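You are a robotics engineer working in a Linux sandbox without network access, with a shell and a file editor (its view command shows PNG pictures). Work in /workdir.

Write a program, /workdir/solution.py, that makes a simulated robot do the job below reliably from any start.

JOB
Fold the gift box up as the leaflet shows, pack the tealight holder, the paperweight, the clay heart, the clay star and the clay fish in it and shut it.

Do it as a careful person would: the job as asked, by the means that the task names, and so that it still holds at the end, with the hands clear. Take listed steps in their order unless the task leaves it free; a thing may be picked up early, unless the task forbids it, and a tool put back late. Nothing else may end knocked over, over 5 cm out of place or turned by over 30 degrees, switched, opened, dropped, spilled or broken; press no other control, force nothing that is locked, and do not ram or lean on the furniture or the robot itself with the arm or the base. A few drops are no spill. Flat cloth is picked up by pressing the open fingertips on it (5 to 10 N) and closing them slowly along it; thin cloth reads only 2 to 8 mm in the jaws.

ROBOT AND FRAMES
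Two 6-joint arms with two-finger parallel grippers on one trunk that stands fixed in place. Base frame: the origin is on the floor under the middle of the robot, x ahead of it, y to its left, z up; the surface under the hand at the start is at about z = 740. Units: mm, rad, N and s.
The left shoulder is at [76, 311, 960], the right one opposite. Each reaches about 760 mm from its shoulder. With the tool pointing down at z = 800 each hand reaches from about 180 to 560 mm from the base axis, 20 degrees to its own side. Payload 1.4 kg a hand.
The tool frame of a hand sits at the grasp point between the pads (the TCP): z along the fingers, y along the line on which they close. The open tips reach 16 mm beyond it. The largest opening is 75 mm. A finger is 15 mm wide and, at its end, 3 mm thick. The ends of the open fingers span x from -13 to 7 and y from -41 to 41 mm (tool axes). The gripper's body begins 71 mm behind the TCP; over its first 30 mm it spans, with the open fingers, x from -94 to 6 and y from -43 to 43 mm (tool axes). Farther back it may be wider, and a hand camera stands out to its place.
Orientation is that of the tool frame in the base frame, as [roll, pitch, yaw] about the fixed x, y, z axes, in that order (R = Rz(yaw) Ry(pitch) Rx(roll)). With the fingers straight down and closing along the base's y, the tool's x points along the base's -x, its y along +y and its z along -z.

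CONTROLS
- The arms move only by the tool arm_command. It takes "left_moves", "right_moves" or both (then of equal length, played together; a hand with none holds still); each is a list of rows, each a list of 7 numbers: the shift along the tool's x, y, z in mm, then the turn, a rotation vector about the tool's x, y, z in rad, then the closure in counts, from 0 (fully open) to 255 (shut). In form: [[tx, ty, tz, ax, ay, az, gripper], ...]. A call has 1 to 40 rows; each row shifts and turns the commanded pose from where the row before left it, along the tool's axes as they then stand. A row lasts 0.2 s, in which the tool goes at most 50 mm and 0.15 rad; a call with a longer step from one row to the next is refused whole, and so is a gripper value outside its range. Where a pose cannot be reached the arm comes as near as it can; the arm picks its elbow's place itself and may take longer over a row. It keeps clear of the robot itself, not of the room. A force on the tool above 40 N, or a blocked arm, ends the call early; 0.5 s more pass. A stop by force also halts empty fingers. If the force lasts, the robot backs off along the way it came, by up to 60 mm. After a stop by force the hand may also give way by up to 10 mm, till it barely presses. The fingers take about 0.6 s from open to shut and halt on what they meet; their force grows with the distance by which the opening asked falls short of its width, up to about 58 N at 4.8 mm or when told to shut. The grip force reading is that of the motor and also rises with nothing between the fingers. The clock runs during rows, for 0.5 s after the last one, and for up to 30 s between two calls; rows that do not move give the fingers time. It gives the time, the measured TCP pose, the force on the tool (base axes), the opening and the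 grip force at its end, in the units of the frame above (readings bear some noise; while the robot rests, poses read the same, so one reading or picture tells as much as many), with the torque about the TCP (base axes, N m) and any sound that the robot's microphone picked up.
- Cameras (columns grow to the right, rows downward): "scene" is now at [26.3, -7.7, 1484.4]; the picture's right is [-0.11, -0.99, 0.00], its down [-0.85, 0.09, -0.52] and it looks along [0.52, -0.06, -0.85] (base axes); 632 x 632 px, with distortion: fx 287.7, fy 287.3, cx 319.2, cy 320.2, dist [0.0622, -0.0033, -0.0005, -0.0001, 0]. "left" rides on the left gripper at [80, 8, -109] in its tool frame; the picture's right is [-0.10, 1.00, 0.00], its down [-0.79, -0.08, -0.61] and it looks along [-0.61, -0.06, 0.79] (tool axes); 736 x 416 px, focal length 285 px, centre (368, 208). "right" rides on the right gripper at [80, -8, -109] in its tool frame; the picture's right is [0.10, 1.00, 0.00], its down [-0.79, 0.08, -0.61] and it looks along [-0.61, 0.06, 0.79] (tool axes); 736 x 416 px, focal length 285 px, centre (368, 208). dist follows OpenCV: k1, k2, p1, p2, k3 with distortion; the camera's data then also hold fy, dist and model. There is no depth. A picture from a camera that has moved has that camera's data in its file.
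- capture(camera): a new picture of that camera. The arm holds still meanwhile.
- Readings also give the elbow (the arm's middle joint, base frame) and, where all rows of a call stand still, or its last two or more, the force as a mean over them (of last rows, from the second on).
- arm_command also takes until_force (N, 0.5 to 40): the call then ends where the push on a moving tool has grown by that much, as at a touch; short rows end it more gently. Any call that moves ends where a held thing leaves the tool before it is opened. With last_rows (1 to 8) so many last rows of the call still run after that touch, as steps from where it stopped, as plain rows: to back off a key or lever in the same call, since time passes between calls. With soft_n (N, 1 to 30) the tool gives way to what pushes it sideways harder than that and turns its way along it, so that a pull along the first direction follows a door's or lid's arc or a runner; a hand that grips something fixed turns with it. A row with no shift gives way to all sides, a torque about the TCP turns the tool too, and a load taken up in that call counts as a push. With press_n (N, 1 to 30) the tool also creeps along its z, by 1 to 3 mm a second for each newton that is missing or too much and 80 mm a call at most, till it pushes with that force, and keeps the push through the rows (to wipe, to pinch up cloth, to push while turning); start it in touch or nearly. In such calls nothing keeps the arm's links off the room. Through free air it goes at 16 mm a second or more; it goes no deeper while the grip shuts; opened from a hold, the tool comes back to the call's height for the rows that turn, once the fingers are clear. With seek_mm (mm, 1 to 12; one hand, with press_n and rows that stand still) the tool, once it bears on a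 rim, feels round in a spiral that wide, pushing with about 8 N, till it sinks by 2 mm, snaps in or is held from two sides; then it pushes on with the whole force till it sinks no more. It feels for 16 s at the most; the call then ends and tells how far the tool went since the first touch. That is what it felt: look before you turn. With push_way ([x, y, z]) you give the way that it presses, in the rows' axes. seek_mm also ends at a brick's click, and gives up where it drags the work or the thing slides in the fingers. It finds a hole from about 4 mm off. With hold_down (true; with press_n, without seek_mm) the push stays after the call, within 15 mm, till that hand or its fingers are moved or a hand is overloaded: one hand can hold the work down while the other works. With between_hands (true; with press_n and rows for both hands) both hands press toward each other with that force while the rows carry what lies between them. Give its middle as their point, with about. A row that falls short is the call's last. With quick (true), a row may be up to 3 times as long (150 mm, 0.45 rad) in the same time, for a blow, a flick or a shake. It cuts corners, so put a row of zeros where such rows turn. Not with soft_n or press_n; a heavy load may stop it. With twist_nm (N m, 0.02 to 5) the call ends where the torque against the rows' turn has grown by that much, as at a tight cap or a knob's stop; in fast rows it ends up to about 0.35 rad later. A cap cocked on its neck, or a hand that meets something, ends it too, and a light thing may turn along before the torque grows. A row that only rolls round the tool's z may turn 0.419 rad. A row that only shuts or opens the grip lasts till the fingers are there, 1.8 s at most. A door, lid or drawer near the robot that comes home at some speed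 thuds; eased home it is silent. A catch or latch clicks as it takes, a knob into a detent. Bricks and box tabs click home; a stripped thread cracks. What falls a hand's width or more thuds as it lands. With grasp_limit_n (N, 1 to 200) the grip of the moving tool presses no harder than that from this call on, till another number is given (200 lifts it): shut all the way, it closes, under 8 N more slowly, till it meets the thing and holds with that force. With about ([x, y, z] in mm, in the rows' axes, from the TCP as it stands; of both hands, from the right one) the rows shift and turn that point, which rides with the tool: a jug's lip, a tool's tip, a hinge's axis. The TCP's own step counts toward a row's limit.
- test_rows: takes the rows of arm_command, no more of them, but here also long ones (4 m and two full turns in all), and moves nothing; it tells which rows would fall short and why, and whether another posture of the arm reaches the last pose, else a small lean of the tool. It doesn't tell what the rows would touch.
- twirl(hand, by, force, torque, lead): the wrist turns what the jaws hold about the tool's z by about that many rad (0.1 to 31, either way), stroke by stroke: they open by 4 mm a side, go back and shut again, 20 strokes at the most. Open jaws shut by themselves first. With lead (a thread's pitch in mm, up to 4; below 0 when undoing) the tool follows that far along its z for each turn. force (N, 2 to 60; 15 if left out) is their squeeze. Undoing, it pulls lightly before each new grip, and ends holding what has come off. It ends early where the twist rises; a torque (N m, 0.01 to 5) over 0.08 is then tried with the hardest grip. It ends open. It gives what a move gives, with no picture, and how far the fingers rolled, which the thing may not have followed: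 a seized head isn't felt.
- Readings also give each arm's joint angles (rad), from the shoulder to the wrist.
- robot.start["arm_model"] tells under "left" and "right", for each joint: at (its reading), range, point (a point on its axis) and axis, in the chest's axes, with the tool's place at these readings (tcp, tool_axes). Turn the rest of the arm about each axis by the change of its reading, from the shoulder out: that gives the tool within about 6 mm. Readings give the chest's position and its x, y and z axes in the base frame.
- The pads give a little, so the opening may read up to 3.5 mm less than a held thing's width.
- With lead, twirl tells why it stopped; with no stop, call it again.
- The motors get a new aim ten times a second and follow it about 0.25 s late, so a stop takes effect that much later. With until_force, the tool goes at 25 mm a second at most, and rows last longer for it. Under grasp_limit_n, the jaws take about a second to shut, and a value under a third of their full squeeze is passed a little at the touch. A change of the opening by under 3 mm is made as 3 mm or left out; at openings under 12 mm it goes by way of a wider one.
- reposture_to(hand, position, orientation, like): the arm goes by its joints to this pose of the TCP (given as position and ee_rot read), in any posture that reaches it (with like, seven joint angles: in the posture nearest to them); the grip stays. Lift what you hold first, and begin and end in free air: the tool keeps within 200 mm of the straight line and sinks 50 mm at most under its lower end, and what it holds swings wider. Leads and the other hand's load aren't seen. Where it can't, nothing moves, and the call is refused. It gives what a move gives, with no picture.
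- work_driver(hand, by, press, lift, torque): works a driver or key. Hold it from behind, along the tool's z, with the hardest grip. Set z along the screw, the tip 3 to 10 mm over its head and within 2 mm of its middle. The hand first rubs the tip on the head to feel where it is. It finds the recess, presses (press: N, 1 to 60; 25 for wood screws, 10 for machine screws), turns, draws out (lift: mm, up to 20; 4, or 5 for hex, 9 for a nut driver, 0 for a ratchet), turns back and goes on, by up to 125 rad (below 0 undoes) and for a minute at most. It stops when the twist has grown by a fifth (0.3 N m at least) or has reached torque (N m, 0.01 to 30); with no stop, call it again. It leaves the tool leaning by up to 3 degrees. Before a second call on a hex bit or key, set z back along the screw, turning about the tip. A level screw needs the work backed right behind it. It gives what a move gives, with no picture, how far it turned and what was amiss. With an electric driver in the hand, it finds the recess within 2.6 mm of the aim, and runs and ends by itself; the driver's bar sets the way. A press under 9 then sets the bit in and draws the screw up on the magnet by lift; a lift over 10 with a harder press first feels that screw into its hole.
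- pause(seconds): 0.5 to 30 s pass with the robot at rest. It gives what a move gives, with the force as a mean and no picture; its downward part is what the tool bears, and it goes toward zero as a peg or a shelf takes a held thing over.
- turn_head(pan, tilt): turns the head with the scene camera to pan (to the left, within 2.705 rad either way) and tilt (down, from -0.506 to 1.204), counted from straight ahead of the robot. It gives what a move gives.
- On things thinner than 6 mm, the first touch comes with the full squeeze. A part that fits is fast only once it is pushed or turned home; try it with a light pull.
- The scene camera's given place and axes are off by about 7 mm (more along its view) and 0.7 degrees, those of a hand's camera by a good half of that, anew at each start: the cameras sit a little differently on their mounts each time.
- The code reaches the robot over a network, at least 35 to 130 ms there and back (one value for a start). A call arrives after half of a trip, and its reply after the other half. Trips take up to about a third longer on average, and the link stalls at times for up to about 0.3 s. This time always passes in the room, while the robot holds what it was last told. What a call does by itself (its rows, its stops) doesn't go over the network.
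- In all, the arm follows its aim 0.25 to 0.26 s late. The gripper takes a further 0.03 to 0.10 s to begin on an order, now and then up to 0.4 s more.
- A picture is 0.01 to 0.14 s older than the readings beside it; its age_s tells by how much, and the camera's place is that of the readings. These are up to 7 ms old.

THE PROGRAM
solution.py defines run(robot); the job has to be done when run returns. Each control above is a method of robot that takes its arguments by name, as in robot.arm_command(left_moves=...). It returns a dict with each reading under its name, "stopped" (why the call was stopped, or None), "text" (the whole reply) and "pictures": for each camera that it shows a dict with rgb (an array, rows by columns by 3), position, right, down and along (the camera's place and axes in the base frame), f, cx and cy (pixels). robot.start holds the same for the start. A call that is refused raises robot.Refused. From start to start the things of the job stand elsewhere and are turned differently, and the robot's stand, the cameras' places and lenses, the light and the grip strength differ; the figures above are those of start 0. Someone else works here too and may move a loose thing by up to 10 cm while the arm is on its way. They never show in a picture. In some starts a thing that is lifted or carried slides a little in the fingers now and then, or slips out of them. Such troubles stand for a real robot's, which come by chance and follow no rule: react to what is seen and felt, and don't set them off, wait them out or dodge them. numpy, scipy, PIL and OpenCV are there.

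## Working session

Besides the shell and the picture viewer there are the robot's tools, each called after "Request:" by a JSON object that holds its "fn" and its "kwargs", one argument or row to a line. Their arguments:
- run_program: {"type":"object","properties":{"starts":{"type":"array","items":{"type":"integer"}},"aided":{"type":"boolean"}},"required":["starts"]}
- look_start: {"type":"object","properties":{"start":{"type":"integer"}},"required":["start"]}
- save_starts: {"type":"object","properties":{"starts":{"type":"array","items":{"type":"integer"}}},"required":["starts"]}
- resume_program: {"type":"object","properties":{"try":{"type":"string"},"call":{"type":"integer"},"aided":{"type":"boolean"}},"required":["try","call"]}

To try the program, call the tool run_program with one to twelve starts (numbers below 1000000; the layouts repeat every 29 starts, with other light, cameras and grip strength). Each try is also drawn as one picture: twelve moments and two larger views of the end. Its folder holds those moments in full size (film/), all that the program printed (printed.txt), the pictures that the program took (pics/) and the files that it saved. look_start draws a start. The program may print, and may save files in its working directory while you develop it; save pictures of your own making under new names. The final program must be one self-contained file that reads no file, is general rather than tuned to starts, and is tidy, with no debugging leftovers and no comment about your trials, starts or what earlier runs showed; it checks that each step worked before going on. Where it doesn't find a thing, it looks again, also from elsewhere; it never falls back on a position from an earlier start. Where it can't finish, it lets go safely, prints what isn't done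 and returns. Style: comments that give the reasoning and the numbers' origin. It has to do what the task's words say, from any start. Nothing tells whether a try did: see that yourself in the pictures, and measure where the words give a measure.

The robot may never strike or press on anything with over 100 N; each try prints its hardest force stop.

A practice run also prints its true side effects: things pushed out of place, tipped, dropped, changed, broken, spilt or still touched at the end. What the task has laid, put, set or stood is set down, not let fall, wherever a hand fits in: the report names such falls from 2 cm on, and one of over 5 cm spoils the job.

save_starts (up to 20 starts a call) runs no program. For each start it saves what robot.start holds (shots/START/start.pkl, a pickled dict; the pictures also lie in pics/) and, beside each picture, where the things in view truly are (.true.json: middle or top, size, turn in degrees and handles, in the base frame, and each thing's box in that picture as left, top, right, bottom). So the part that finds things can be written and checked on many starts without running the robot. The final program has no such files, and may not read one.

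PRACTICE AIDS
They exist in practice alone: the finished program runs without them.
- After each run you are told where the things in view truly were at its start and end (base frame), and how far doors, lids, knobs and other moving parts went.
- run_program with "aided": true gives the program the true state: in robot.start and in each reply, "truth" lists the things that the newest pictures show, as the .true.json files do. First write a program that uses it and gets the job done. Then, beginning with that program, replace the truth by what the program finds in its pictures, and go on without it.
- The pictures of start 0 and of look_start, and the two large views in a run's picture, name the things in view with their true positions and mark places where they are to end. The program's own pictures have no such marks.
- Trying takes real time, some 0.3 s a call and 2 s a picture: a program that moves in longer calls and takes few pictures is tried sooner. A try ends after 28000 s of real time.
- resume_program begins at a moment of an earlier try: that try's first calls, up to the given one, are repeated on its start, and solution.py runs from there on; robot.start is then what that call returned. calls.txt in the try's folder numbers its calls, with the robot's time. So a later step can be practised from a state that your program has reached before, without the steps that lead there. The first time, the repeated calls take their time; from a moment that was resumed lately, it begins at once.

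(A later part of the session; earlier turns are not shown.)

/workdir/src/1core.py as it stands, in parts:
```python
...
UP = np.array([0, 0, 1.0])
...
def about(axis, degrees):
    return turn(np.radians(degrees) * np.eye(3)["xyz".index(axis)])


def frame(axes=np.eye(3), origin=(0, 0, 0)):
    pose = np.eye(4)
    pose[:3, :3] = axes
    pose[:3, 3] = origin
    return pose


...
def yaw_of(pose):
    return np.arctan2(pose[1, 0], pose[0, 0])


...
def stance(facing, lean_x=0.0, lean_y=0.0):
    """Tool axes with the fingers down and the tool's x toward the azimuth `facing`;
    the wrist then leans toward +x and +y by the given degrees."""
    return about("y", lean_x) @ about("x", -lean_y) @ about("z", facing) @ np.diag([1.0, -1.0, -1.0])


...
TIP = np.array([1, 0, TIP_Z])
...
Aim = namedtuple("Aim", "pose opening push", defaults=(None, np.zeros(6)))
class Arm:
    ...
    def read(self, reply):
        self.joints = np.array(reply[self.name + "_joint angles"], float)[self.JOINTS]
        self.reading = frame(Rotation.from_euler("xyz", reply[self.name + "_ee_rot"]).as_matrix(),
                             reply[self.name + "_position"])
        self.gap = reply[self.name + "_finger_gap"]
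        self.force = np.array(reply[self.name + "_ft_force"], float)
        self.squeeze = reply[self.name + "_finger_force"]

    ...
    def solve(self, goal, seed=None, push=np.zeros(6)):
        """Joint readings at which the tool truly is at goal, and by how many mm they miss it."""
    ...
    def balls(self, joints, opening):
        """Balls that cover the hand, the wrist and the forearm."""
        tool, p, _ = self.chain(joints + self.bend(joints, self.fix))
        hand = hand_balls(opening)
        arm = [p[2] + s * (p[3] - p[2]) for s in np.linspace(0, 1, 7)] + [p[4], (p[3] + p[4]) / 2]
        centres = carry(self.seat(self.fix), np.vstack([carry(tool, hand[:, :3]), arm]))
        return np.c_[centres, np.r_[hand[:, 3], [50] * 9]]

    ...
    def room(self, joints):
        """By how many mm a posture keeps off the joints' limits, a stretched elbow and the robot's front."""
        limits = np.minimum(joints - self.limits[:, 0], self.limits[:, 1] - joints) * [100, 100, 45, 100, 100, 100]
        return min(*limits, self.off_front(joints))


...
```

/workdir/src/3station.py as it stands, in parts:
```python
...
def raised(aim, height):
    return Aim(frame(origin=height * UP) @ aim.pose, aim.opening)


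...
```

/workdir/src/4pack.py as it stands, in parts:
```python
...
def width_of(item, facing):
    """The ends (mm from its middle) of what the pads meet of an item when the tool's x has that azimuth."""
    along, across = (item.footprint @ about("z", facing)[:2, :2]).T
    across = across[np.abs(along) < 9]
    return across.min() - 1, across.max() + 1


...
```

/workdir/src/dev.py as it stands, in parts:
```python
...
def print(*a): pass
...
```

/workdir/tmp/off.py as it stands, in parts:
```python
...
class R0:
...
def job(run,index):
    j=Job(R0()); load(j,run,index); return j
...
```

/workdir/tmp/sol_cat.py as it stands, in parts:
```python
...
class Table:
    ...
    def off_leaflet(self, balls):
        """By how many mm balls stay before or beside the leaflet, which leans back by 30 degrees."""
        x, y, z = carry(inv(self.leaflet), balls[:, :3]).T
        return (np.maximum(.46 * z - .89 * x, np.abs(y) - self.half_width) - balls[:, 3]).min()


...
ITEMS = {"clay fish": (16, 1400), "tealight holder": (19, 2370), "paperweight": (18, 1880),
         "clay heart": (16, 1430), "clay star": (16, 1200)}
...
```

View /workdir/runs/084_start333/film.png

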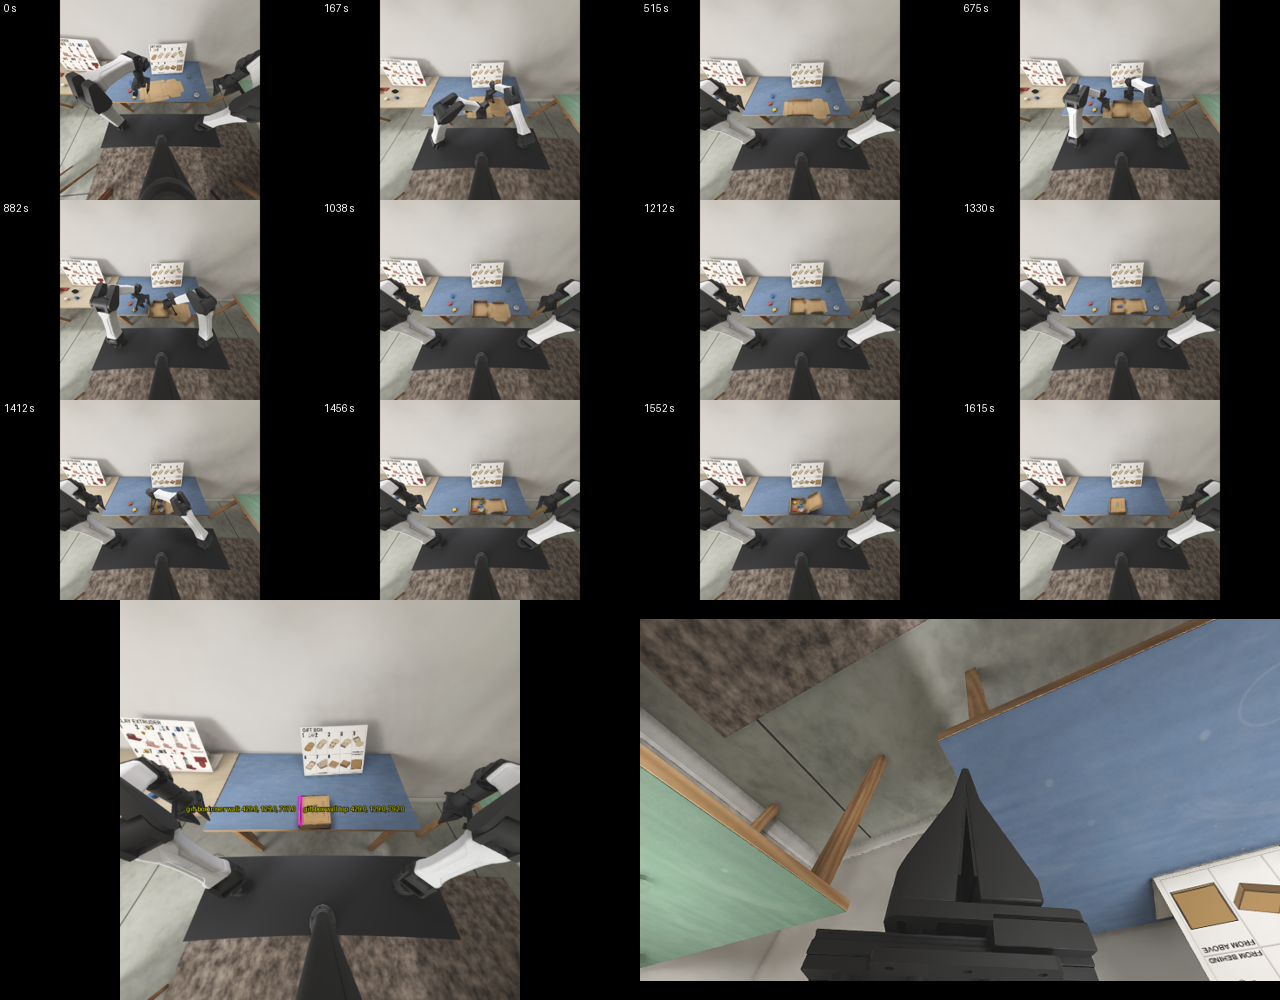

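View /workdir/runs/084_start334/film.png

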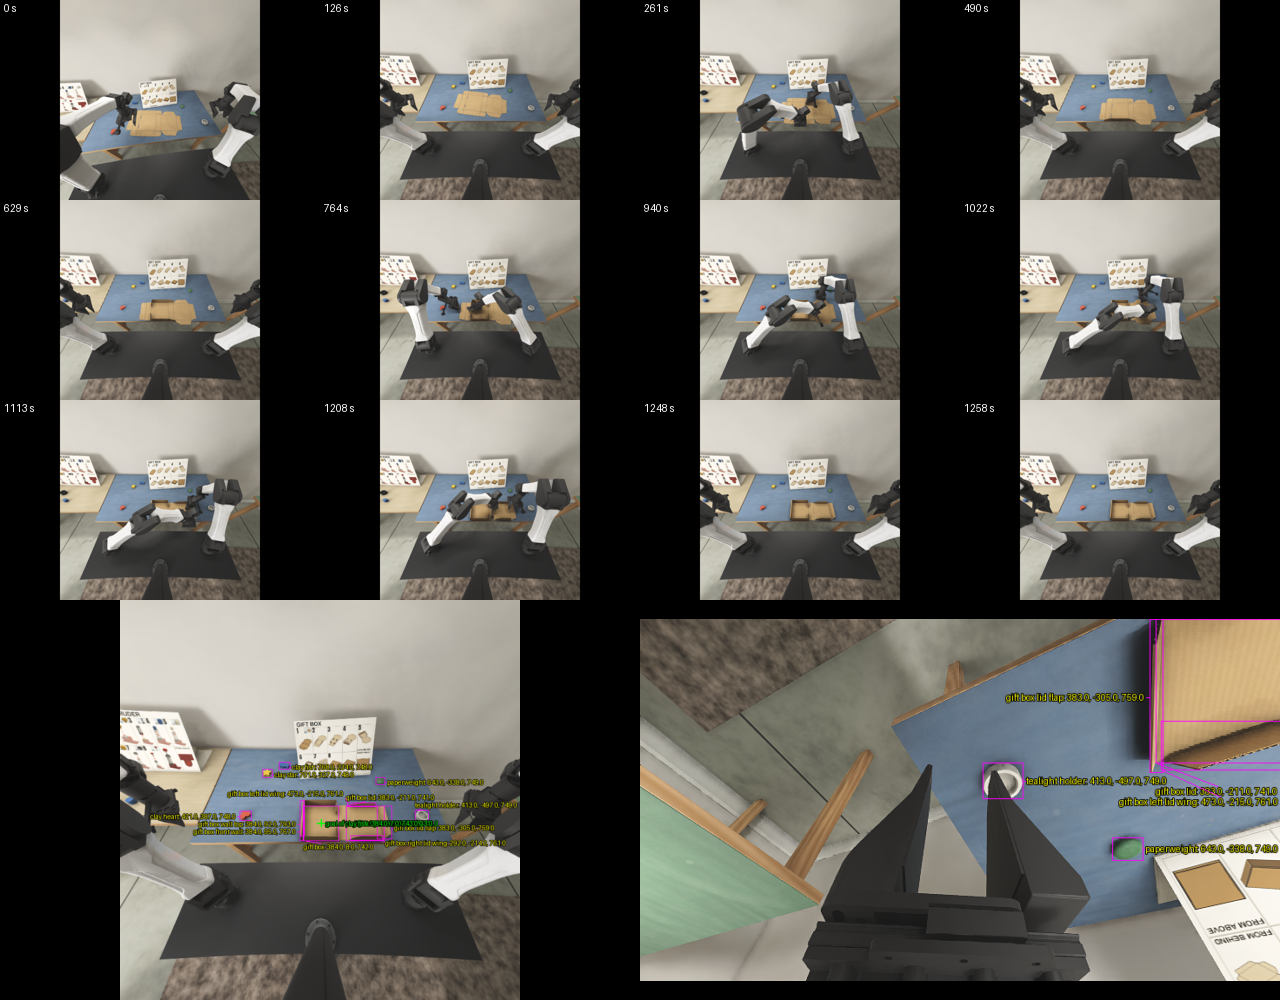

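```bash
cd /workdir; cat tmp/off.py; grep -n -v -E "follow|steer" runs/084_start334/out.txt | sed -n 24,110p | cut -c1-190
```

```text
"""helpers: a Job rebuilt offline from a state file"""
import pickle, glob, sys
src = ''.join(open(f).read() for f in sorted(glob.glob('/workdir/src/[1-6]*.py'))) + open('/workdir/src/dev.py').read().replace('def print(*a): pass','')
exec(compile(src,'sol','exec'))
def log(*a): print(*a)
class R0:
    class Refused(Exception): pass
    def __init__(s): s.start=pickle.load(open(sorted(glob.glob('/workdir/shots/*/start.pkl'))[0],'rb')); s.n=0
def job(run,index):
    j=Job(R0()); load(j,run,index); return j
def lead(arm,aim):
    q=arm.solve(aim.pose,None,aim.push)[0]; w=arm.wound(q,aim.push)-q; sh=norm(arm.lasting(aim).push)/(norm(aim.push)+1e-9); a,b=arm.chain(q)[0],arm.chain(q+w)[0]
    return f"dist {norm(a[:3,3]-b[:3,3]):.0f} ang {norm(turn_of(inv(a)@b)):.2f} share {sh:.2f} lead {np.round(w*100)} q {np.round(q*10)}"
24:right 125 0.12 [-0.  -0.6 -0. ]
25:[0.8 0.5 0.7 0.7 0.9 0.4 0.4 0.7 0.6 0.4] [-0.3  0.5  0.   0.3 -1.9  3.2] [13.3 -2.1 -2. ] [-1.   0.6  3.6]
26:== 3 look at the blank (call 48, 126 s, real 179, near 264)
27: look 126 box [495.7  79. ] -8.2 err [0. 0.] -0.2 fit 0.000 
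28:== 4 slide the blank into reach (call 49, 126 s, real 184, near 999)
29:    slid r miss [ 1.7 -0.4 -0.2] x [-2.7 -4.2  0. ] gap 0.0 38.8    
30:    slid l miss [-7.  -0.5 -1.6] x [-5.8 -2.8  0. ] gap 0.0 38.3    
31: look 158 box [413.7  17. ] -2.7 err [-1. -0.] 0.3 fit 0.000 
32:  lead left 90 [ -5.4  -2.1 -11.3] [ 5.3  2.6 10.4]
33:    slid r miss [-0.8 -1.  -0.2] x [-0.8 -3.2  0. ] gap 0.0 39.0    
34:    slid l miss [-5.5 -2.6 -2. ] x [-6.6 -3.   0. ] gap 0.0 38.6    
35: look 183 box [403.6  13.4] -1.1 err [-1.1  0.4] -0.1 fit 0.000 
36:    slid r miss [-0.5 -1.1 -0.1] x [-0.3 -1.4  0. ] gap 0.0 38.6    
37:    slid l miss [-8.2 -6.1 -2.2] x [-4.8 -2.9  0. ] gap 0.0 38.2    
38: look 208 box [403.1  13.2] -1.0 err [-0.6  0.2] 0.0 fit 0.000 
39:== 5 fold the near side up (call 85, 208 s, real 317, near 333)
40:  plan left 20.9 18.8 [ 0.1 -0.2 -1. ] (26, array([ 64.9, -55. ,   2.7]))
41:    hold r miss [ 3.1 -0.1 -1. ] x [ 3.6  1.5 15.2] gap 0.0 38.3    
42:    met l miss [-3.1 -1.   4.1]  gap 62.1 0.7 tilt [-0.1  1.3  0.2] err [-1.6 -0.8] 0.0  
43:    waited l miss [-4.6  1.2 -1.7]  gap 58.9 5.6 tilt [0.3 1.8 0.6] ns=32.7   
44: look 251 box [403.9  13.8] -1.5 err [-0.8 -0.2] -0.5 fit 0.000 ns=2() 
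45:  plan left 22.0 18.8 [ 0.1 -0.2 -1. ] (29, array([ 64.9, -55. ,   2.7]))
46:    hold r miss [ 2.2 -0.5 -0.7] x [ 1.1 -1.2 15.8] gap 0.0 38.2  ns=13.6   
47:    met l miss [-3.8  1.5  5.5]  gap 62.0 0.4 tilt [0.4 1.  0.2] ns=8.5 err [-0.8 -0.2] 0.5  
48:    waited l miss [-6.   3.4 -1.7]  gap 57.9 8.6 tilt [0.7 1.8 0.3] ns=42.2   
49: look 294 box [403.3  13.6] -1.8 err [-0.4 -0.4] 0.2 fit 0.000 ns=1() 
50:  plan left 21.4 18.8 [ 0.1 -0.2 -1. ] (21, array([ 24.9, -55. ,   2.7]))
51:    hold r miss [ 4.3  1.6 -0.9] x [ 2.3  0.5 17.3] gap 0.0 38.5  ns=19.7   
52:    met l miss [-7.1  2.3  2.8]  gap 62.1 1.5 tilt [0.4 1.9 0.3] err [-0.4 -0.4] 0.2  
53:    waited l miss [-8.3  4.7 -0.3]  gap 51.0 8.1 tilt [1.4 2.3 0.5] ns=56.9   
54: look 336 box [403.5  13.8] -1.9 err [-0.2 -0.3] 0.1 fit 0.000 ns=7() 
55:  plan left 41.1 20.0 [ 0.1 -0.4 -0.9] (30, array([ 28.1, -50.5,   3.4]))
56:    hold r miss [ 3.8  0.4 -0.4] x [ 4.5  0.6 20.7] gap 0.0 38.8  ns=29.2   
78:    dwelt l miss [-0.   1.7 -3.4]  gap 34.7 1.9  nfe=-26.9 nbe=-26.8 err [-1.2 -0.3] 0.1  
79: look 395 box [403.3  14.1] -2.2 err [-1.4  0. ] -0.2 fit 0.000 ns=85() 
80:== 6 fold the far side up (call 148, 395 s, real 564, near 39)
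81:  plan left -42.0 -51.0 [-0.1 -0.5 -0.9]
82:  lead left 90 [ -4.9  -1.1 -12. ] [5.6 1.5 9.4]
83:  lead left 88 [ -5.4  -1.8 -11. ] [6.1 2.2 9.2]
84:    slid r miss [-0.2  0.1 -0.2] x [ 0.1 -1.4  0. ] gap 0.0 38.6  nfe=-12.2   
85:    slid l miss [-7.6 -3.7 -1.4] x [-6.7 -2.6  0. ] gap 0.0 34.9    
86: look 422 box [398.3  12.8] -1.4 err [-0.4 -0.2] -0.4 fit 0.000 
87:  plan left 0.8 -8.2 [-0.1 -0.5 -0.9]
88:  lead left 90 [ -5.4  -1.8 -11. ] [4.1 3.7 9.9]
89:  lead left 87 [-5.7 -2.3 -9.9] [5.8 4.5 9.9]
90:    slid r miss [-3.5  1.5 -0.4] x [-1.9 -0.6  0. ] gap 0.0 38.8    
91:    slid l miss [-10.2  -5.   -2. ] x [-6.9 -2.8  0. ] gap 0.0 35.9    
92:  lead left 86 [-5.9 -2.7 -9.7] [5.4 3.7 9.1]
93: look 450 box [394.8  12.1] -0.9 err [-0.9  0.1] 0.1 fit 0.000 
94:  plan left 7.0 -2.0 [-0.1 -0.5 -0.9] (29, array([-41.1, -22.3,   5.5]))
95:    hold r miss [ 1.8  0.8 -0. ] x [-5.4  0.2 22.5] gap 0.0 38.2  ns=86.9 nbe=-12.2   
96:    met l miss [-3.2 -3.9 -3.4]  gap 62.4 0.3 tilt [-0.4  0.7 -0.3] err [-0.9  0.1] 0.1  
97: look 490 box [394.7  12.1] -0.7 err [-1.  0.] 0.3 fit 0.000 fs=8() 
98:  plan left 22.8 16.0 [-0.  -0.5 -0.9] (30, array([-47.9, -20.4,   4.8]))
99:    hold r miss [ 1.2  3.4 -0.4] x [-5.6 -1.5 22.5] gap 0.0 38.6  fs=7.1   
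111:  lead left 72 [-6.1  0.1 -4.5] [6.6 2.2 5.6]
113:  lead left 72 [-6.1  0.1 -4.5] [7.7 1.1 4.5]
115:  lead left 73 [-6.1  0.1 -4.5] [6.9 0.7 5.7]
117:  lead left 72 [-6.2  0.1 -4.4] [7.  1.4 5.8]
119:  lead left 72 [-6.2  0.1 -4.2] [7.4 0.6 5.6]
121:  lead left 72 [-6.2  0.1 -4. ] [7.  2.  5.9]
123:  lead left 72 [-6.2  0.1 -4. ] [6.9 1.5 5.6]
124:    dwelt l miss [-7.9 -2.8 -3.2]  gap 34.1 2.7  err [-1.  0.] 0.3  
125: look 550 box [394.7  12.2] -0.6 err [-2.   0.2] 0.4 fit 0.000 fs=82() 
126:== 7 fold the near front ear in (call 208, 550 s, real 757, near 28)
127:  plan left 27.4 17.8 [ 0.1 -0.  -1. ] (30, array([   2.7, -195.3,    3.5]))
128:    hold r miss [1.  0.4 0.1] x [-0.2 -1.5 21.5] gap 0.0 38.6  fbe=-0.9   
129:    dwelt l miss [-1.6  3.9  0.9]  gap 2.3 30.4  nfe=147.2 ns=84.6 err [-1.   0.2] -0.6  
130: look 587 box [394.5  12.2] -0.5 err [-1.2  0.2] -0.5 fit 0.000 nfe=101(86.0) ns=84() 
131:== 8 fold the far front ear in (call 218, 587 s, real 799, near 87)
132:  plan left 17.8 17.8 [-0.1 -0.4 -0.9] (30, array([   2.8, -195.3,    3.5]))
133:    hold r miss [ 0.1  2.3 -0.1] x [ 0.4 -0.6 20.6] gap 0.0 38.6  ffe=-0.9   
134:    dwelt l miss [-0.7  3.1  1.2]  gap 2.3 31.0  ffe=146.9 fs=85.4 err [-1.2  0.2] -0.5  
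135: look 629 box [394.3  12.3] -0.5 err [-1.4  0.3] -0.5 fit 0.000 ffe=91() fs=83() 
136:== 9 fold the near back ear in (call 228, 629 s, real 847, near 34)
137:  plan right 19.3 17.0 [ 0.1 -0.  -1. ] (30, array([  4.2, 109.4,   5.1]))
138:    hold l miss [-3.4 -1.4 -4.3] x [-2.7  1.3 23.7] gap 0.0 35.5  ffe=85.9 nfe=86.0 fs=83.2   
139:    dwelt r miss [-0.3  0.3  0.8]  gap 2.3 30.6  nbe=161.5 err [-1.4  0.3] -0.5  
140: look 670 box [394.5  12.2] -0.5 err [-1.1  0.2] -0.5 fit 0.000 nbe=91() ns=83() 
141:== 10 fold the far back ear in (call 238, 670 s, real 892, near 34)
142:  plan right 19.4 19.4 [-0.1  0.2 -1. ] (30, array([  5.2, 112. ,   4.4]))
143:    hold l miss [-2.1 -1.8 -4. ] x [-2.7  1.4 24.5] gap 0.0 35.2    
144:    dwelt r miss [3.2 2.5 0.2]  gap 2.5 31.6  fbe=156.5 err [-1.1  0.2] -0.5  
145: look 714 box [394.6  11.9] -0.5 err [-1.1 -0.1] -0.5 fit 0.000 fbe=89() fs=83() 
146:== 11 roll the front wall (call 248, 714 s, real 943, near 33)
147:  plan left 32.2 20.0 [-0.  -0.1 -1. ] (30, array([  2. , -41. ,   5.9]))
148:    hold r miss [ 5.3  0.2 -0.3] x [-1.6 -4.3 20.9] gap 0.0 35.3  nbe=93.1 fbe=91.5   
```

```bash
cd /workdir; cat > tmp/a1.py <<'EOF'
exec(open('tmp/off.py').read())
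j=job('084_start334',15); arm=j.left
print(j.table.leaflet[:2,3], np.degrees(yaw_of(j.table.leaflet)), j.table.half_width, {k:v.middle for k,v in j.items.items()}, arm.points[0], arm.fix[6:9], arm.fix[:6]*57)
print(arm.limits)
name='clay fish'; item=j.items[name]
outward = np.degrees(np.arctan2(*(item.middle - arm.points[0])[1::-1])); print(outward, width_of(item,outward+90), width_of(item,outward))
for swing, facing, lean, past in product((0,), (90, 270, 0, 180), (50, 56, 62, 68, 74), (15, 9,3)):
    axes, back = about("z", outward + swing) @ stance(facing, -lean), -about("z", outward + swing)[:, 0]
    hook = item.middle + (width_of(item, outward + swing + 90)[0] - past) * back + (ITEMS[name][0] - 7) * UP
    a=Aim(frame(axes, hook - axes @ TIP), 0)
    q,miss=arm.solve(a.pose); b=arm.balls(q,0)
    print(facing,lean,past,'miss',round(miss,1),'q',(q*100).round(),'room',round(arm.room(q)),'leaf',round(j.table.off_leaflet(b)),'low',(b[1:8,2]-b[1:8,3]).min().round()-740,(b[9:,2]-b[9:,3]).min().round()-740, 'up40', round(arm.solve(raised(a,40).pose)[1],1))
EOF
python tmp/a1.py; grep -n -A28 "== 12" runs/084_start334/out.txt | grep -v follow | cut -c1-220
```

```text
[692.9 -75. ] 4.099526729269971 215.0 {'clay fish': array([780.3, 238.3, 740. ]), 'tealight holder': array([ 424.1, -494.2,  740. ]), 'paperweight': array([ 653.5, -335.1,  740. ]), 'clay heart': array([429.7, 388.2, 740. ]), 'clay star': array([715.4, 330.9, 740. ])} [ 60.  299.9 919. ] [-15.1   3.4   1.1] [ 0.2 -1.3  0.3 -6.3 -0.  -1.2]
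[[-2.6  3. ]
 [-1.5  2.1]
 [ 0.4  3.1]
 [-1.5  1.5]
 [ 0.   3.1]
 [-2.1  2.1]]
-4.889513024364312 (np.float64(-22.612548189934465), np.float64(19.995772484133163)) (np.float64(-35.67132895365748), np.float64(32.000320183864275))
90 50 15 miss 91.5 q [  15.  167.   42.   34.  159. -152.] room 0 leaf 13 low -49.0 -54.0 up40 88.0
90 50 9 miss 85.3 q [  15.  167.   42.   36.  160. -152.] room 0 leaf 13 low -49.0 -53.0 up40 81.9
90 50 3 miss 77.9 q [  15.  167.   42.   37.  160. -151.] room 0 leaf 12 low -49.0 -53.0 up40 74.8
90 56 15 miss 76.5 q [  15.  171.   42.   24.  160. -152.] room 0 leaf 12 low -55.0 -60.0 up40 70.9
90 56 9 miss 69.1 q [  15.  171.   42.   25.  161. -151.] room 0 leaf 11 low -54.0 -59.0 up40 65.5
90 56 3 miss 87.4 q [  15.  167.   42.   24.  162. -151.] room 0 leaf 9 low -30.0 -35.0 up40 79.8
90 62 15 miss 95.7 q [  15.  172.   42.   10.  162. -152.] room 0 leaf 9 low -33.0 -38.0 up40 87.0
90 62 9 miss 89.3 q [  15.  171.   42.   11.  162. -151.] room 0 leaf 8 low -29.0 -34.0 up40 48.7
90 62 3 miss 54.0 q [  16.  172.   42.   12.  163. -151.] room 0 leaf 8 low -42.0 -47.0 up40 58.9
90 68 15 miss 54.4 q [  15.  179.   42.   -0.  162. -152.] room 0 leaf 11 low -64.0 -69.0 up40 76.3
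90 68 9 miss 82.1 q [  16.  175.   42.   -4.  163. -152.] room 0 leaf 7 low -26.0 -32.0 up40 53.2
90 68 3 miss 62.9 q [  16.  174.   42.   -4.  164. -152.] room 0 leaf 6 low -21.0 -27.0 up40 15.6
90 74 15 miss 91.2 q [  16.  180.   42.  -18.  163. -152.] room 0 leaf 8 low -30.0 -41.0 up40 64.8
90 74 9 miss 78.1 q [  16.  179.   42.  -19.  164. -152.] room 0 leaf 7 low -26.0 -38.0 up40 28.0
90 74 3 miss 34.5 q [  16.  181.   42.  -18.  164. -152.] room 0 leaf 7 low -37.0 -48.0 up40 0.0
270 50 15 miss 91.3 q [  2. 168.  42.  34. 155. 158.] room 0 leaf 20 low -54.0 -49.0 up40 87.8
270 50 9 miss 84.9 q [  2. 167.  42.  36. 154. 157.] room 0 leaf 22 low -53.0 -49.0 up40 81.5
270 50 3 miss 77.5 q [  2. 167.  42.  37. 154. 157.] room 0 leaf 23 low -53.0 -49.0 up40 74.3
270 56 15 miss 76.1 q [  2. 171.  42.  24. 154. 157.] room 0 leaf 14 low -60.0 -55.0 up40 70.5
270 56 9 miss 68.8 q [  2. 171.  42.  25. 153. 157.] room 0 leaf 16 low -59.0 -54.0 up40 65.3
270 56 3 miss 87.4 q [  2. 167.  42.  24. 153. 157.] room 0 leaf 20 low -35.0 -30.0 up40 79.6
270 62 15 miss 95.7 q [  2. 172.  42.  10. 153. 157.] room 0 leaf 12 low -38.0 -32.0 up40 86.8
270 62 9 miss 89.0 q [  1. 171.  42.  11. 152. 157.] room 0 leaf 13 low -34.0 -29.0 up40 48.3
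270 62 3 miss 63.0 q [  1. 171.  42.  11. 152. 157.] room 0 leaf 13 low -37.0 -32.0 up40 57.8
270 68 15 miss 54.2 q [  2. 179.  42.  -0. 152. 158.] room 0 leaf 4 low -69.0 -64.0 up40 75.7
270 68 9 miss 81.6 q [  1. 175.  42.  -4. 151. 157.] room 0 leaf 9 low -32.0 -30.0 up40 51.6
270 68 3 miss 61.7 q [  1. 174.  42.  -4. 151. 157.] room 0 leaf 10 low -27.0 -26.0 up40 12.3
270 74 15 miss 90.9 q [  1. 180.  42. -18. 152. 158.] room 0 leaf 5 low -39.0 -41.0 up40 63.7
270 74 9 miss 77.5 q [  1. 179.  42. -19. 151. 158.] room 0 leaf 6 low -35.0 -38.0 up40 26.4
270 74 3 miss 34.0 q [  1. 181.  42. -18. 150. 158.] room 0 leaf 5 low -45.0 -47.0 up40 0.0
0 50 15 miss 217.9 q [  1. 167.  42.  27. 146. 206.] room 0 leaf 13 low -26.0 -27.0 up40 216.8
0 50 9 miss 216.4 q [  0. 166.  42.  28. 145. 206.] room 0 leaf 14 low -25.0 -26.0 up40 215.4
0 50 3 miss 215.1 q [ -0. 166.  42.  29. 144. 206.] room 0 leaf 16 low -24.0 -24.0 up40 214.1
0 56 15 miss 217.6 q [  0. 170.  42.  15. 145. 206.] room 0 leaf 13 low -34.0 -36.0 up40 216.4
0 56 9 miss 216.3 q [  0. 170.  42.  16. 144. 206.] room 0 leaf 14 low -33.0 -35.0 up40 215.2
0 56 3 miss 215.2 q [ -0. 170.  42.  16. 143. 206.] room 0 leaf 16 low -32.0 -34.0 up40 214.4
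0 62 15 miss 218.2 q [  1. 174.  42.   2. 145. 206.] room 0 leaf 13 low -42.0 -46.0 up40 217.0
0 62 9 miss 217.2 q [  0. 174.  42.   2. 144. 206.] room 0 leaf 14 low -41.0 -45.0 up40 216.3
0 62 3 miss 216.4 q [  0. 174.  42.   2. 143. 206.] room 0 leaf 15 low -41.0 -44.0 up40 216.0
0 68 15 miss 219.5 q [  1. 179.  42. -12. 145. 206.] room 0 leaf 14 low -51.0 -56.0 up40 218.4
0 68 9 miss 218.7 q [  1. 179.  42. -13. 144. 206.] room 0 leaf 15 low -50.0 -56.0 up40 218.0
0 68 3 miss 218.1 q [  1. 179.  42. -13. 144. 206.] room 0 leaf 15 low -50.0 -56.0 up40 217.8
0 74 15 miss 221.2 q [  1. 183.  42. -25. 146. 206.] room 0 leaf 17 low -59.0 -66.0 up40 220.2
0 74 9 miss 220.5 q [  1. 184.  42. -26. 145. 206.] room 0 leaf 17 low -59.0 -66.0 up40 219.8
0 74 3 miss 220.0 q [  1. 184.  42. -28. 145. 206.] room 0 leaf 18 low -59.0 -66.0 up40 219.7
180 50 15 miss 105.0 q [  8. 163.  42.  33. 157.   3.] room 0 leaf 56 low -50.0 -55.0 up40 103.0
180 50 9 miss 100.9 q [  8. 163.  42.  34. 157.   3.] room 0 leaf 56 low -49.0 -52.0 up40 99.0
180 50 3 miss 96.8 q [  8. 162.  42.  36. 157.   3.] room 0 leaf 56 low -48.0 -50.0 up40 95.0
180 56 15 miss 96.0 q [  8. 165.  42.  24. 157.   3.] room 0 leaf 56 low -50.0 -65.0 up40 93.2
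180 56 9 miss 91.7 q [  8. 165.  42.  25. 157.   3.] room 0 leaf 56 low -48.0 -62.0 up40 88.9
180 56 3 miss 87.8 q [  8. 164.  42.  27. 157.   3.] room 0 leaf 56 low -45.0 -58.0 up40 84.8
180 62 15 miss 87.2 q [  8. 167.  42.  14. 157.   3.] room 0 leaf 55 low -48.0 -74.0 up40 84.3
180 62 9 miss 73.4 q [  8. 168.  42.  16. 157.   3.] room 0 leaf 55 low -54.0 -77.0 up40 70.4
180 62 3 miss 64.2 q [  8. 168.  42.  17. 157.   3.] room 0 leaf 55 low -55.0 -76.0 up40 61.3
180 68 15 miss 64.0 q [  8. 172.  42.   4. 157.   3.] room 0 leaf 55 low -62.0 -96.0 up40 68.0
180 68 9 miss 74.4 q [  8. 169.  42.   3. 157.   3.] room 0 leaf 54 low -38.0 -79.0 up40 54.3
180 68 3 miss 48.3 q [  8. 170.  42.   5. 157.   3.] room 0 leaf 55 low -53.0 -88.0 up40 43.1
180 74 15 miss 52.0 q [  8. 176.  42.  -8. 157.   3.] room 0 leaf 56 low -64.0 -111.0 up40 43.9
180 74 9 miss 43.9 q [  8. 175.  42.  -9. 157.   3.] room 0 leaf 55 low -55.0 -103.0 up40 44.2
180 74 3 miss 52.7 q [  8. 171.  42. -12. 157.   3.] room 0 leaf 54 low -21.0 -79.0 up40 9.3
212:== 12 fold the far wing up (call 341, 928 s, real 1202, near 23)
213-  plan right 33.5 20.0 [-0.1  0.2 -1. ] (18, array([ -30.6, -167.3,    4.7]))
214-    hold l miss [-6.9 -0.4 -7.3] x [-6.2  1.5 23.3] gap 0.0 36.7    
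215-    met r miss [ 1.  -0.6 -0.8]  gap 54.3 1.2 tilt [-0.1 -0.2  0.2] err [-1.3  0.1] 0.1  
216-  !! 948.4 None ['right hand out of reach, approached as far as the arm can: row 4 (row 4: the arm would meet the other arm; short by 4.0 mm and 0.0 rad)']
217-TROUBLE a pose was out of reach
218- look 964 box [393.6  12.6] 0.1 err [-1.  -0.4] 0.1 fit 0.000 fw=-1(0.2) 
219-  plan right 30.7 20.0 [-0.1  0.2 -1. ] (18, array([ -30.6, -167.3,    4.7]))
220-    hold l miss [-6.5  1.7 -7.3] x [-5.9  3.2 20.1] gap 0.0 36.4    
221-    met r miss [ 1.2 -0.6 -0.5]  gap 54.0 0.5 tilt [-0.1 -0.4  0.1] err [-1.  -0.4] 0.1  
222-  lead left 120 [  5.5   0.  -19.6] [-0.1  0.6  0.5]
223-  lead right 26 [ 0.  0. -3.] [ 0.5 -0.7  0.2]
224-  !! 996.1 stopped in row 36 (right hand): the arm was blocked (hand on something outside); the commanded pose is now the measured one ['right hand out of reach, approached as far as the arm can: row 35 (row 35: the 
225-TROUBLE stopped in row 36 (right hand): the arm was blocked (hand on something outside); the commanded pose is now the measured one
226-  !! 998.5 None ['left hand out of reach, approached as far as the arm can: row 9 (row 9: the arm would meet the other arm; short by 10.0 mm and 0.0 rad)']
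227- look 1010 box [393.3  12.4] 0.1 err [-1.4 -0.6] 0.1 fit 0.000 fw=6(7.5) 
228-  plan right 36.8 17.5 [-0.1  0.5 -0.9] (22, array([ -33. , -174.7,    4.8]))
229-    hold l miss [-3.9  0.8 -7.1] x [-6.2  0.9 22.1] gap 0.0 36.3  fw=7.5   
239-    dwelt r miss [2.  0.8 3.1]  gap 34.1 1.1  err [-1.4 -0.6] 0.1  
240- look 1055 box [393.2  12.3] 0.1 err [-1.5 -0.7] 0.1 fit 0.000 fw=96(97.0) 
```

```bash
cd /workdir; sed -n 1,26p runs/084_start334/out.txt | cut -c1-200; for d in runs/084* runs/080*; do grep -E '^\[' $d/out.txt | sed -E 's/^\[[^]]*\] //' | tr '\n' '|'; echo; done
```

```text
== 0 find the blank (call 0, 0 s, real 0, near 0)
== 1 find the left arm's errors (call 3, 5 s, real 8, near 500)
left 180 0.16 [2.4 0.2 0.1]
left 149 0.14 [ 1.6 -2.6 -0.4]
left 202 0.1 [ 0.3 -3.7 -0.3]
left 172 0.11 [ 1.1 -0.   0.1]
left 269 0.13 [-1.  -1.  -1.6]
left 144 0.19 [-2.4  1.  -0.7]
left 146 0.12 [-1.   0.1 -0.4]
left 217 0.11 [ 0.4 -0.6  0.3]
left 149 0.17 [ 0.3 -1.   2. ]
left 190 0.12 [0.8 1.1 0.8]
[0.8 0.3 0.9 0.5 1.9 1.6 1.1 0.6 0.7 1. ] [ 0.2 -1.3  0.3 -6.3 -0.  -1.2] [-15.1   3.4   1.1] [ 2.3  0.3 -1. ]
== 2 find the right arm's errors (call 26, 66 s, real 91, near 275)
right 175 0.12 [11.8  5.8  2. ]
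right 205 0.14 [-3.2  0.5 -0.2]
right 108 0.16 [ 1.2 -2.4 -1.1]
right 124 0.1 [-0.6  0.6  0.7]
right 249 0.14 [-1.8 -1.  -2.1]
right 147 0.13 [-0.4 -0.5  0.4]
right 173 0.18 [ 0.3  0.3 -0.8]
right 111 0.22 [-0.5  0.4 -0.3]
right 258 0.13 [-0.9 -0.7 -0.1]
right 125 0.12 [-0.  -0.6 -0. ]
[0.8 0.5 0.7 0.7 0.9 0.4 0.4 0.7 0.6 0.4] [-0.3  0.5  0.   0.3 -1.9  3.2] [13.3 -2.1 -2. ] [-1.   0.6  3.6]
== 3 look at the blank (call 48, 126 s, real 179, near 264)
[-0.3 -0.   0.4 -3.  -0.6 -0.7] [-15.6   4.    0.5] [-2.7 -2.3 -7.9]|[ 0.5 -0.6  0.   2.   0.7 -0.5] [ 8.4  4.6 -4.6] [ 6.8 -0.8  3.7]|
[ 0.4 -0.2  0.7  0.6  2.2 -3.1] [15.8  1.4 -0.6] [ 0.3 -0.1  2.7]|[-0.1 -0.3  0.7 -1.7 -0.7 -1. ] [ 6.8  7.  -1.2] [-1.3  1.6  8.5]|
[-0.5 -0.   0.6 -0.2 -0.6 -1.3] [-3.4 -5.2 -0.8] [ 3.1 -1.4  8.3]|[-0.1  0.4 -0.5 -0.7 -0.1 -6.9] [-6.1  3.4 -0.2] [-1.5 -1.6  0.2]|
[ 0.2  0.   1.  -1.8  0.3  4.7] [ 1.3 -9.4 -1.1] [-1.8 -0.4 13. ]|[ 0.7 -0.5  0.6 -2.3  3.7 -1.8] [-3.9 -6.1 -0.3] [-0.7  0.6  2.7]|
[-0.1  0.1  0.6  3.1  3.  -2.7] [ 9.8 -7.1 -2.4] [ 1.7 -0.3 -1.5]|[0.5 0.2 0.3 0.  0.4 1.9] [ 1.2  0.4 -0.8] [-0.8 -0.1  6.5]|
[-0.5  0.1  0.4 -1.4 -0.7  2.4] [-13.8  12.4   0.1] [ 3.4 -5.7 11.1]|[ 0.3  0.3  0.3  2.   0.7 -2.2] [ 4.  14.6 -3.1] [ -0.9  -2.2 -10.2]|
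[ 0.4 -0.1  0.7  2.2  3.3  0.9] [ 6.4 -3.3 -2.3] [ 0.6  0.8 -4.4]|[ 0.6  0.3  0.  -1.   2.1 -2.2] [-9.   5.3 -1.9] [1.8 0.2 6.3]|
[ 0.5 -0.4  0.9 -0.3  2.   0.1] [12.8 -5.3 -0.3] [-0.8 -4.7 -6.7]|[ 0.3 -0.5  0.5 -4.1  1.8  0.5] [-7.1 -1.7  0.1] [1.5 2.9 1.3]|
[ 0.2 -0.1 -0.3  2.7  1.8  0.4] [10.4 -3.7 -3.5] [ 4.4 -0.9 -2.5]|[ 0.2  0.3 -0.4 -0.3  0.5 -1. ] [-0.5  0.4 -4. ] [-1.9 -0.2  6.2]|
[ 0.2 -1.3  0.3 -6.3 -0.  -1.2] [-15.1   3.4   1.1] [ 2.3  0.3 -1. ]|[-0.3  0.5  0.   0.3 -1.9  3.2] [13.3 -2.1 -2. ] [-1.   0.6  3.6]|
[-0.1 -0.3  0.5 -2.   1.5  1.3] [-0.6 -4.5 -0.2] [ 2.1 -1.1 -1.6]|[ 0.8 -0.3  0.4 -2.6  1.7  3.5] [ 1.7 -4.1  0.3] [ 0.1  2.4 -1.6]|
[-0.2 -0.1  0.3  5.   1.   2. ] [ 4.  -4.7 -4.7] [ 0.6  1.3 -0.7]|[ 0.5 -0.1  0.3  2.6  1.6 -0.2] [-2.3  0.5 -3.4] [ 4.1 -0.2 -2.2]|
[ 0.5 -0.3  0.6 -3.2  2.3  1.8] [-10.2  -4.7   0.4] [0.4 1.6 1.3]|[-0.9  0.   0.2  5.  -1.9 -2.1] [19.5  0.4 -7.5] [-2.5 -2.   1.3]|
[-0.2  0.2 -0.   0.7 -1.6 -0.4] [-4.1  7.2 -3.3] [ 2.1  0.7 -3. ]|[ 0.1 -0.1  0.5  0.4  1.5  2.2] [-5.2  7.  -2.4] [ 0.1 -1.5 -7. ]|
[-0.1 -1.   0.4 -4.2  0.8  0.1] [-4.2 -1.7 -0.3] [ 4.9  3.5 -2.6]|[-0.  -0.2  0.6 -5.1 -1.   4.8] [-2.5 -4.3  1.2] [-2.1  3.4 -2.8]|
[0.3 0.5 0.2 2.3 1.  0. ] [14.7 -1.8 -2.8] [-0.  -1.6 -7.8]|[-0.6 -0.3  0.9  2.8 -1.  -1.5] [16.7  3.7 -4.1] [6.7 3.3 1.1]|
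[-0.1  0.3  0.  -0.  -1.   2.5] [10.5  6.8 -0.8] [-0.6 -2.5  7.4]|[ 0.   0.1  0.1 -2.1  0.5 -5.1] [-0.1  7.9 -1.6] [ 5.2 -0.6  3. ]|
[0.6 0.  0.2 1.1 3.5 1.4] [19.4  2.7 -1.9] [-1.1 -0.   2.2]|[0.3 0.2 0.7 0.8 1.1 2.1] [22.5  5.1 -0.6] [-0.4 -0.8  0.7]|

[-0.4  0.   0.9  1.  -2.7  1.6] [  1.4 -11.7  -2.2] [-3.4 -2.4  6.1]|[-0.  -1.1 -0.4 -4.6  0.6  2.7] [-31.5 -18.1  -4.2] [ 5.  -0.4 -5.3]|
[-0.  -0.3  0.2  0.6 -1.3  0.7] [ 0.5 -0.7 -1.8] [-3.3 -2.1  2.8]|[-0.   0.7  0.5 -0.5  0.7  2.1] [-4.7 -2.6 -0.6] [-0.5 -0.8 -1.3]|
[ 0.1 -0.6  0.3 -1.8 -0.  -2.8] [ -1.7 -11.3  -1.5] [ 0.8 -1.4  1.8]|[ 0.  -0.2  0.2  2.6  0.4 -5.7] [15.8 -4.  -4.4] [ 5.7 -2.2  2.7]|
[ 0.1  0.1  0.2 -0.3  0.7  2.9] [-10.4  -3.5  -1.3] [1.2 2.8 2.7]|[ 0.5  0.3  0.2 -2.5  1.9 -1.8] [-17.3  -1.    1.4] [-2.8 -3.2 -3.4]|
[-0.5 -0.1  0.7 -0.1  0.  -3.5] [-0.2 -9.4 -1.2] [ 3.8 -3.5 -7.4]|[ 0.5  0.1  0.6  2.2  0.3 -1.9] [14.6 -2.6 -4.5] [ 0.5  3.5 -4.7]|
```

```bash
cd /workdir; cat > tmp/a1.py <<'EOF'
exec(open('tmp/off.py').read())
j=job('084_start334',15); arm=j.left
name='clay fish'; item=j.items[name]
outward = np.degrees(np.arctan2(*(item.middle - arm.points[0])[1::-1]))
print(R0().start['arm_model']['left']['range'])
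for lim in (.487,.42,.25):
  arm.limits[2,0]=lim
  for facing in (90,75,110,270,285,250):
    row=[]
    for lean in (50, 56, 62, 66, 70):
        axes, back = about("z", outward) @ stance(facing, -lean), -about("z", outward)[:, 0]
        best=None;q=None
        for d in range(-40,60,2):
            a=Aim(frame(axes, item.middle-d*back+11*UP - axes @ TIP), 0)
            q1,miss=arm.solve(a.pose,q)
            if miss>.5: break
            q=q1; b=arm.balls(q,0); best=(d,int((b[:,2]-b[:,3]).min()-740),int(j.table.off_leaflet(b)))
        row.append(best)
    print(lim,facing,row)
EOF
python tmp/a1.py; grep -l rake runs/*/out.txt; grep -h -A3 "  rake" runs/07*/out.txt | cut -c1-160 | head -40
```

```text
[[-2.58309, 3.01942], [-1.53589, 2.05949], [0.0, 0.0], [0.03491, 3.05433], [-1.53589, 1.53589], [0.03491, 3.10669], [-2.05949, 2.05949]]
0.487 90 [(-16, 7, 5), (-2, 6, 4), (8, 6, 3), (12, 4, 3), (16, -2, 3)]
0.487 75 [(-10, 7, 2), (4, 4, 1), (12, -6, 0), (16, -13, 0), (16, -20, 0)]
0.487 110 [(-24, 7, 6), (-10, 7, 3), (4, 6, 1), (10, 6, 1), (14, 3, 1)]
0.487 270 [(-16, 7, 42), (-2, 6, 32), (8, 6, 24), (14, 4, 18), (16, -2, 15)]
0.487 285 [(-8, 7, 29), (4, 4, 24), (12, -6, 20), (16, -13, 17), (18, -20, 16)]
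0.487 250 [(-24, 7, 54), (-8, 7, 39), (4, 6, 27), (10, 6, 19), (14, 3, 13)]
0.42 90 [(-14, 7, 4), (0, 6, 3), (10, 6, 3), (14, 4, 3), (18, -2, 3)]
0.42 75 [(-8, 7, 2), (6, 4, 0), (14, -6, 0), (18, -13, 0), (18, -20, 0)]
0.42 110 [(-22, 7, 4), (-8, 7, 3), (6, 6, 1), (12, 6, 1), (16, 3, 0)]
0.42 270 [(-14, 7, 40), (0, 6, 30), (10, 6, 22), (14, 4, 18), (18, -2, 14)]
0.42 285 [(-6, 7, 28), (6, 4, 22), (14, -6, 18), (18, -13, 16), (20, -20, 14)]
0.42 250 [(-22, 7, 52), (-6, 7, 38), (6, 6, 25), (12, 6, 17), (16, 3, 11)]
0.25 90 [(-12, 7, 4), (2, 6, 3), (12, 6, 2), (18, 4, 2), (20, -2, 3)]
0.25 75 [(-4, 7, 1), (8, 4, 0), (16, -6, 0), (20, -13, 0), (22, -20, 0)]
0.25 110 [(-20, 7, 4), (-4, 7, 2), (8, 6, 1), (14, 6, 0), (18, 3, 0)]
0.25 270 [(-12, 7, 38), (2, 6, 28), (12, 6, 20), (18, 4, 15), (20, -2, 12)]
0.25 285 [(-4, 7, 26), (8, 4, 20), (16, -6, 16), (20, -13, 14), (22, -20, 13)]
0.25 250 [(-20, 7, 51), (-4, 7, 36), (8, 6, 23), (14, 6, 16), (18, 3, 9)]
runs/070_start15/out.txt
runs/072_start19/out.txt
runs/072_start22/out.txt
runs/079_start10/out.txt
runs/080_start294/out.txt
runs/080_start300/out.txt
runs/080_start310/out.txt
runs/084_start334/out.txt
  rake clay fish [763.5 227.1 740. ] 11.465663854568 [ 0.9 -0.1 -0.5]
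    hover l miss [ -6.4  -0.6 -10.7]  gap 0.0 36.6 flap=48.9 
    raked l miss [ 6.4  0.9 14.6]  gap 0.0 37.1 
 look 1350 box [414.8   0.7] -0.0 err [-0.1 -1.4] 1.0 fit 0.000 
  rake clay fish [763.7 227.6 740. ] 11.315494195745465 [ 0.9 -0.1 -0.5]
    hover l miss [ -4.   -1.4 -10.4]  gap 0.0 36.7 
    raked l miss [ 5.5  1.2 13.8]  gap 0.0 37.5 
 look 1371 box [414.7   0.7] -0.0 err [-0.1 -1.3] 1.0 fit 0.000 
  rake clay fish [763.6 227.2 740. ] 11.342881838631982 [ 0.9 -0.1 -0.5]
    raked l miss [ 3.8  1.9 13.6]  gap 0.0 36.9 
 look 1391 box [414.7   0.7] -0.0 err [-0.2 -1.3] 1.0 fit 0.000 
  rake clay fish [764.  227.6 740. ] 11.10414554603419 [ 0.9 -0.1 -0.5]
    hover l miss [-2.8  0.5 -5.7]  gap 0.0 36.7 
    raked l miss [ 4.1  1.  14. ]  gap 0.0 36.7 
 look 1412 box [414.7   0.7] -0.0 err [-0.1 -1.3] 1.0 fit 0.000 
  rake clay fish [764.  227.6 740. ] 11.10414554603419 [ 0.9 -0.1 -0.5]
    hover l miss [-3.5  1.1 -7.2]  gap 0.0 37.0 
    raked l miss [ 3.   1.3 14.1]  gap 0.0 36.7 
 look 1433 box [414.7   0.7] -0.0 err [-0.2 -1.3] 1.0 fit 0.000 
  rake clay fish [766.3 226.6 740. ] 9.004740417019603 [ 0.9 -0.1 -0.5]
    hover l miss [ -4.1   1.3 -10. ]  gap 0.0 36.7 
  !! 1446.8 stopped in row 21 (left hand): the arm was blocked (hand on something outside); the commanded pose is now the measured one []
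TROUBLE stopped in row 21 (left hand): the arm was blocked (hand on something outside); the commanded pose is now the measured one
--
  rake clay star [751.3 279.7 740. ] 22.4447976016156 [ 0.8 -0.  -0.6]
    raked l miss [-2.1 -3.3 -4.5]  gap 0.0 44.1  
 look 1026 box [406.2  41.8] 3.4 err [-0.6  1.3] -0.6 fit 0.000 
  now [656.8 285.2 740. ]
== DONE call 392 real 1600
--
  rake tealight holder [ 775.1 -295.   740. ] 12.233413319236918 [ 0.9  0.  -0.5]
    raked r miss [-2.5 -2.7 -4.8]  gap 0.0 39.4  
 look 1112 box [410.6  17.2] 1.1 err [-0.1 -0.3] 1.1 fit 0.012 
  item tealight holder right [ 678.7 -292.2  740. ] [-2.8 -0.7  0. ] 1.11 56 25 [ 0.6 -0.  -0.8] err [ 2.  -0.6]
  held 54.1 19.8 [-1.5 -2.2 -2.6]
```

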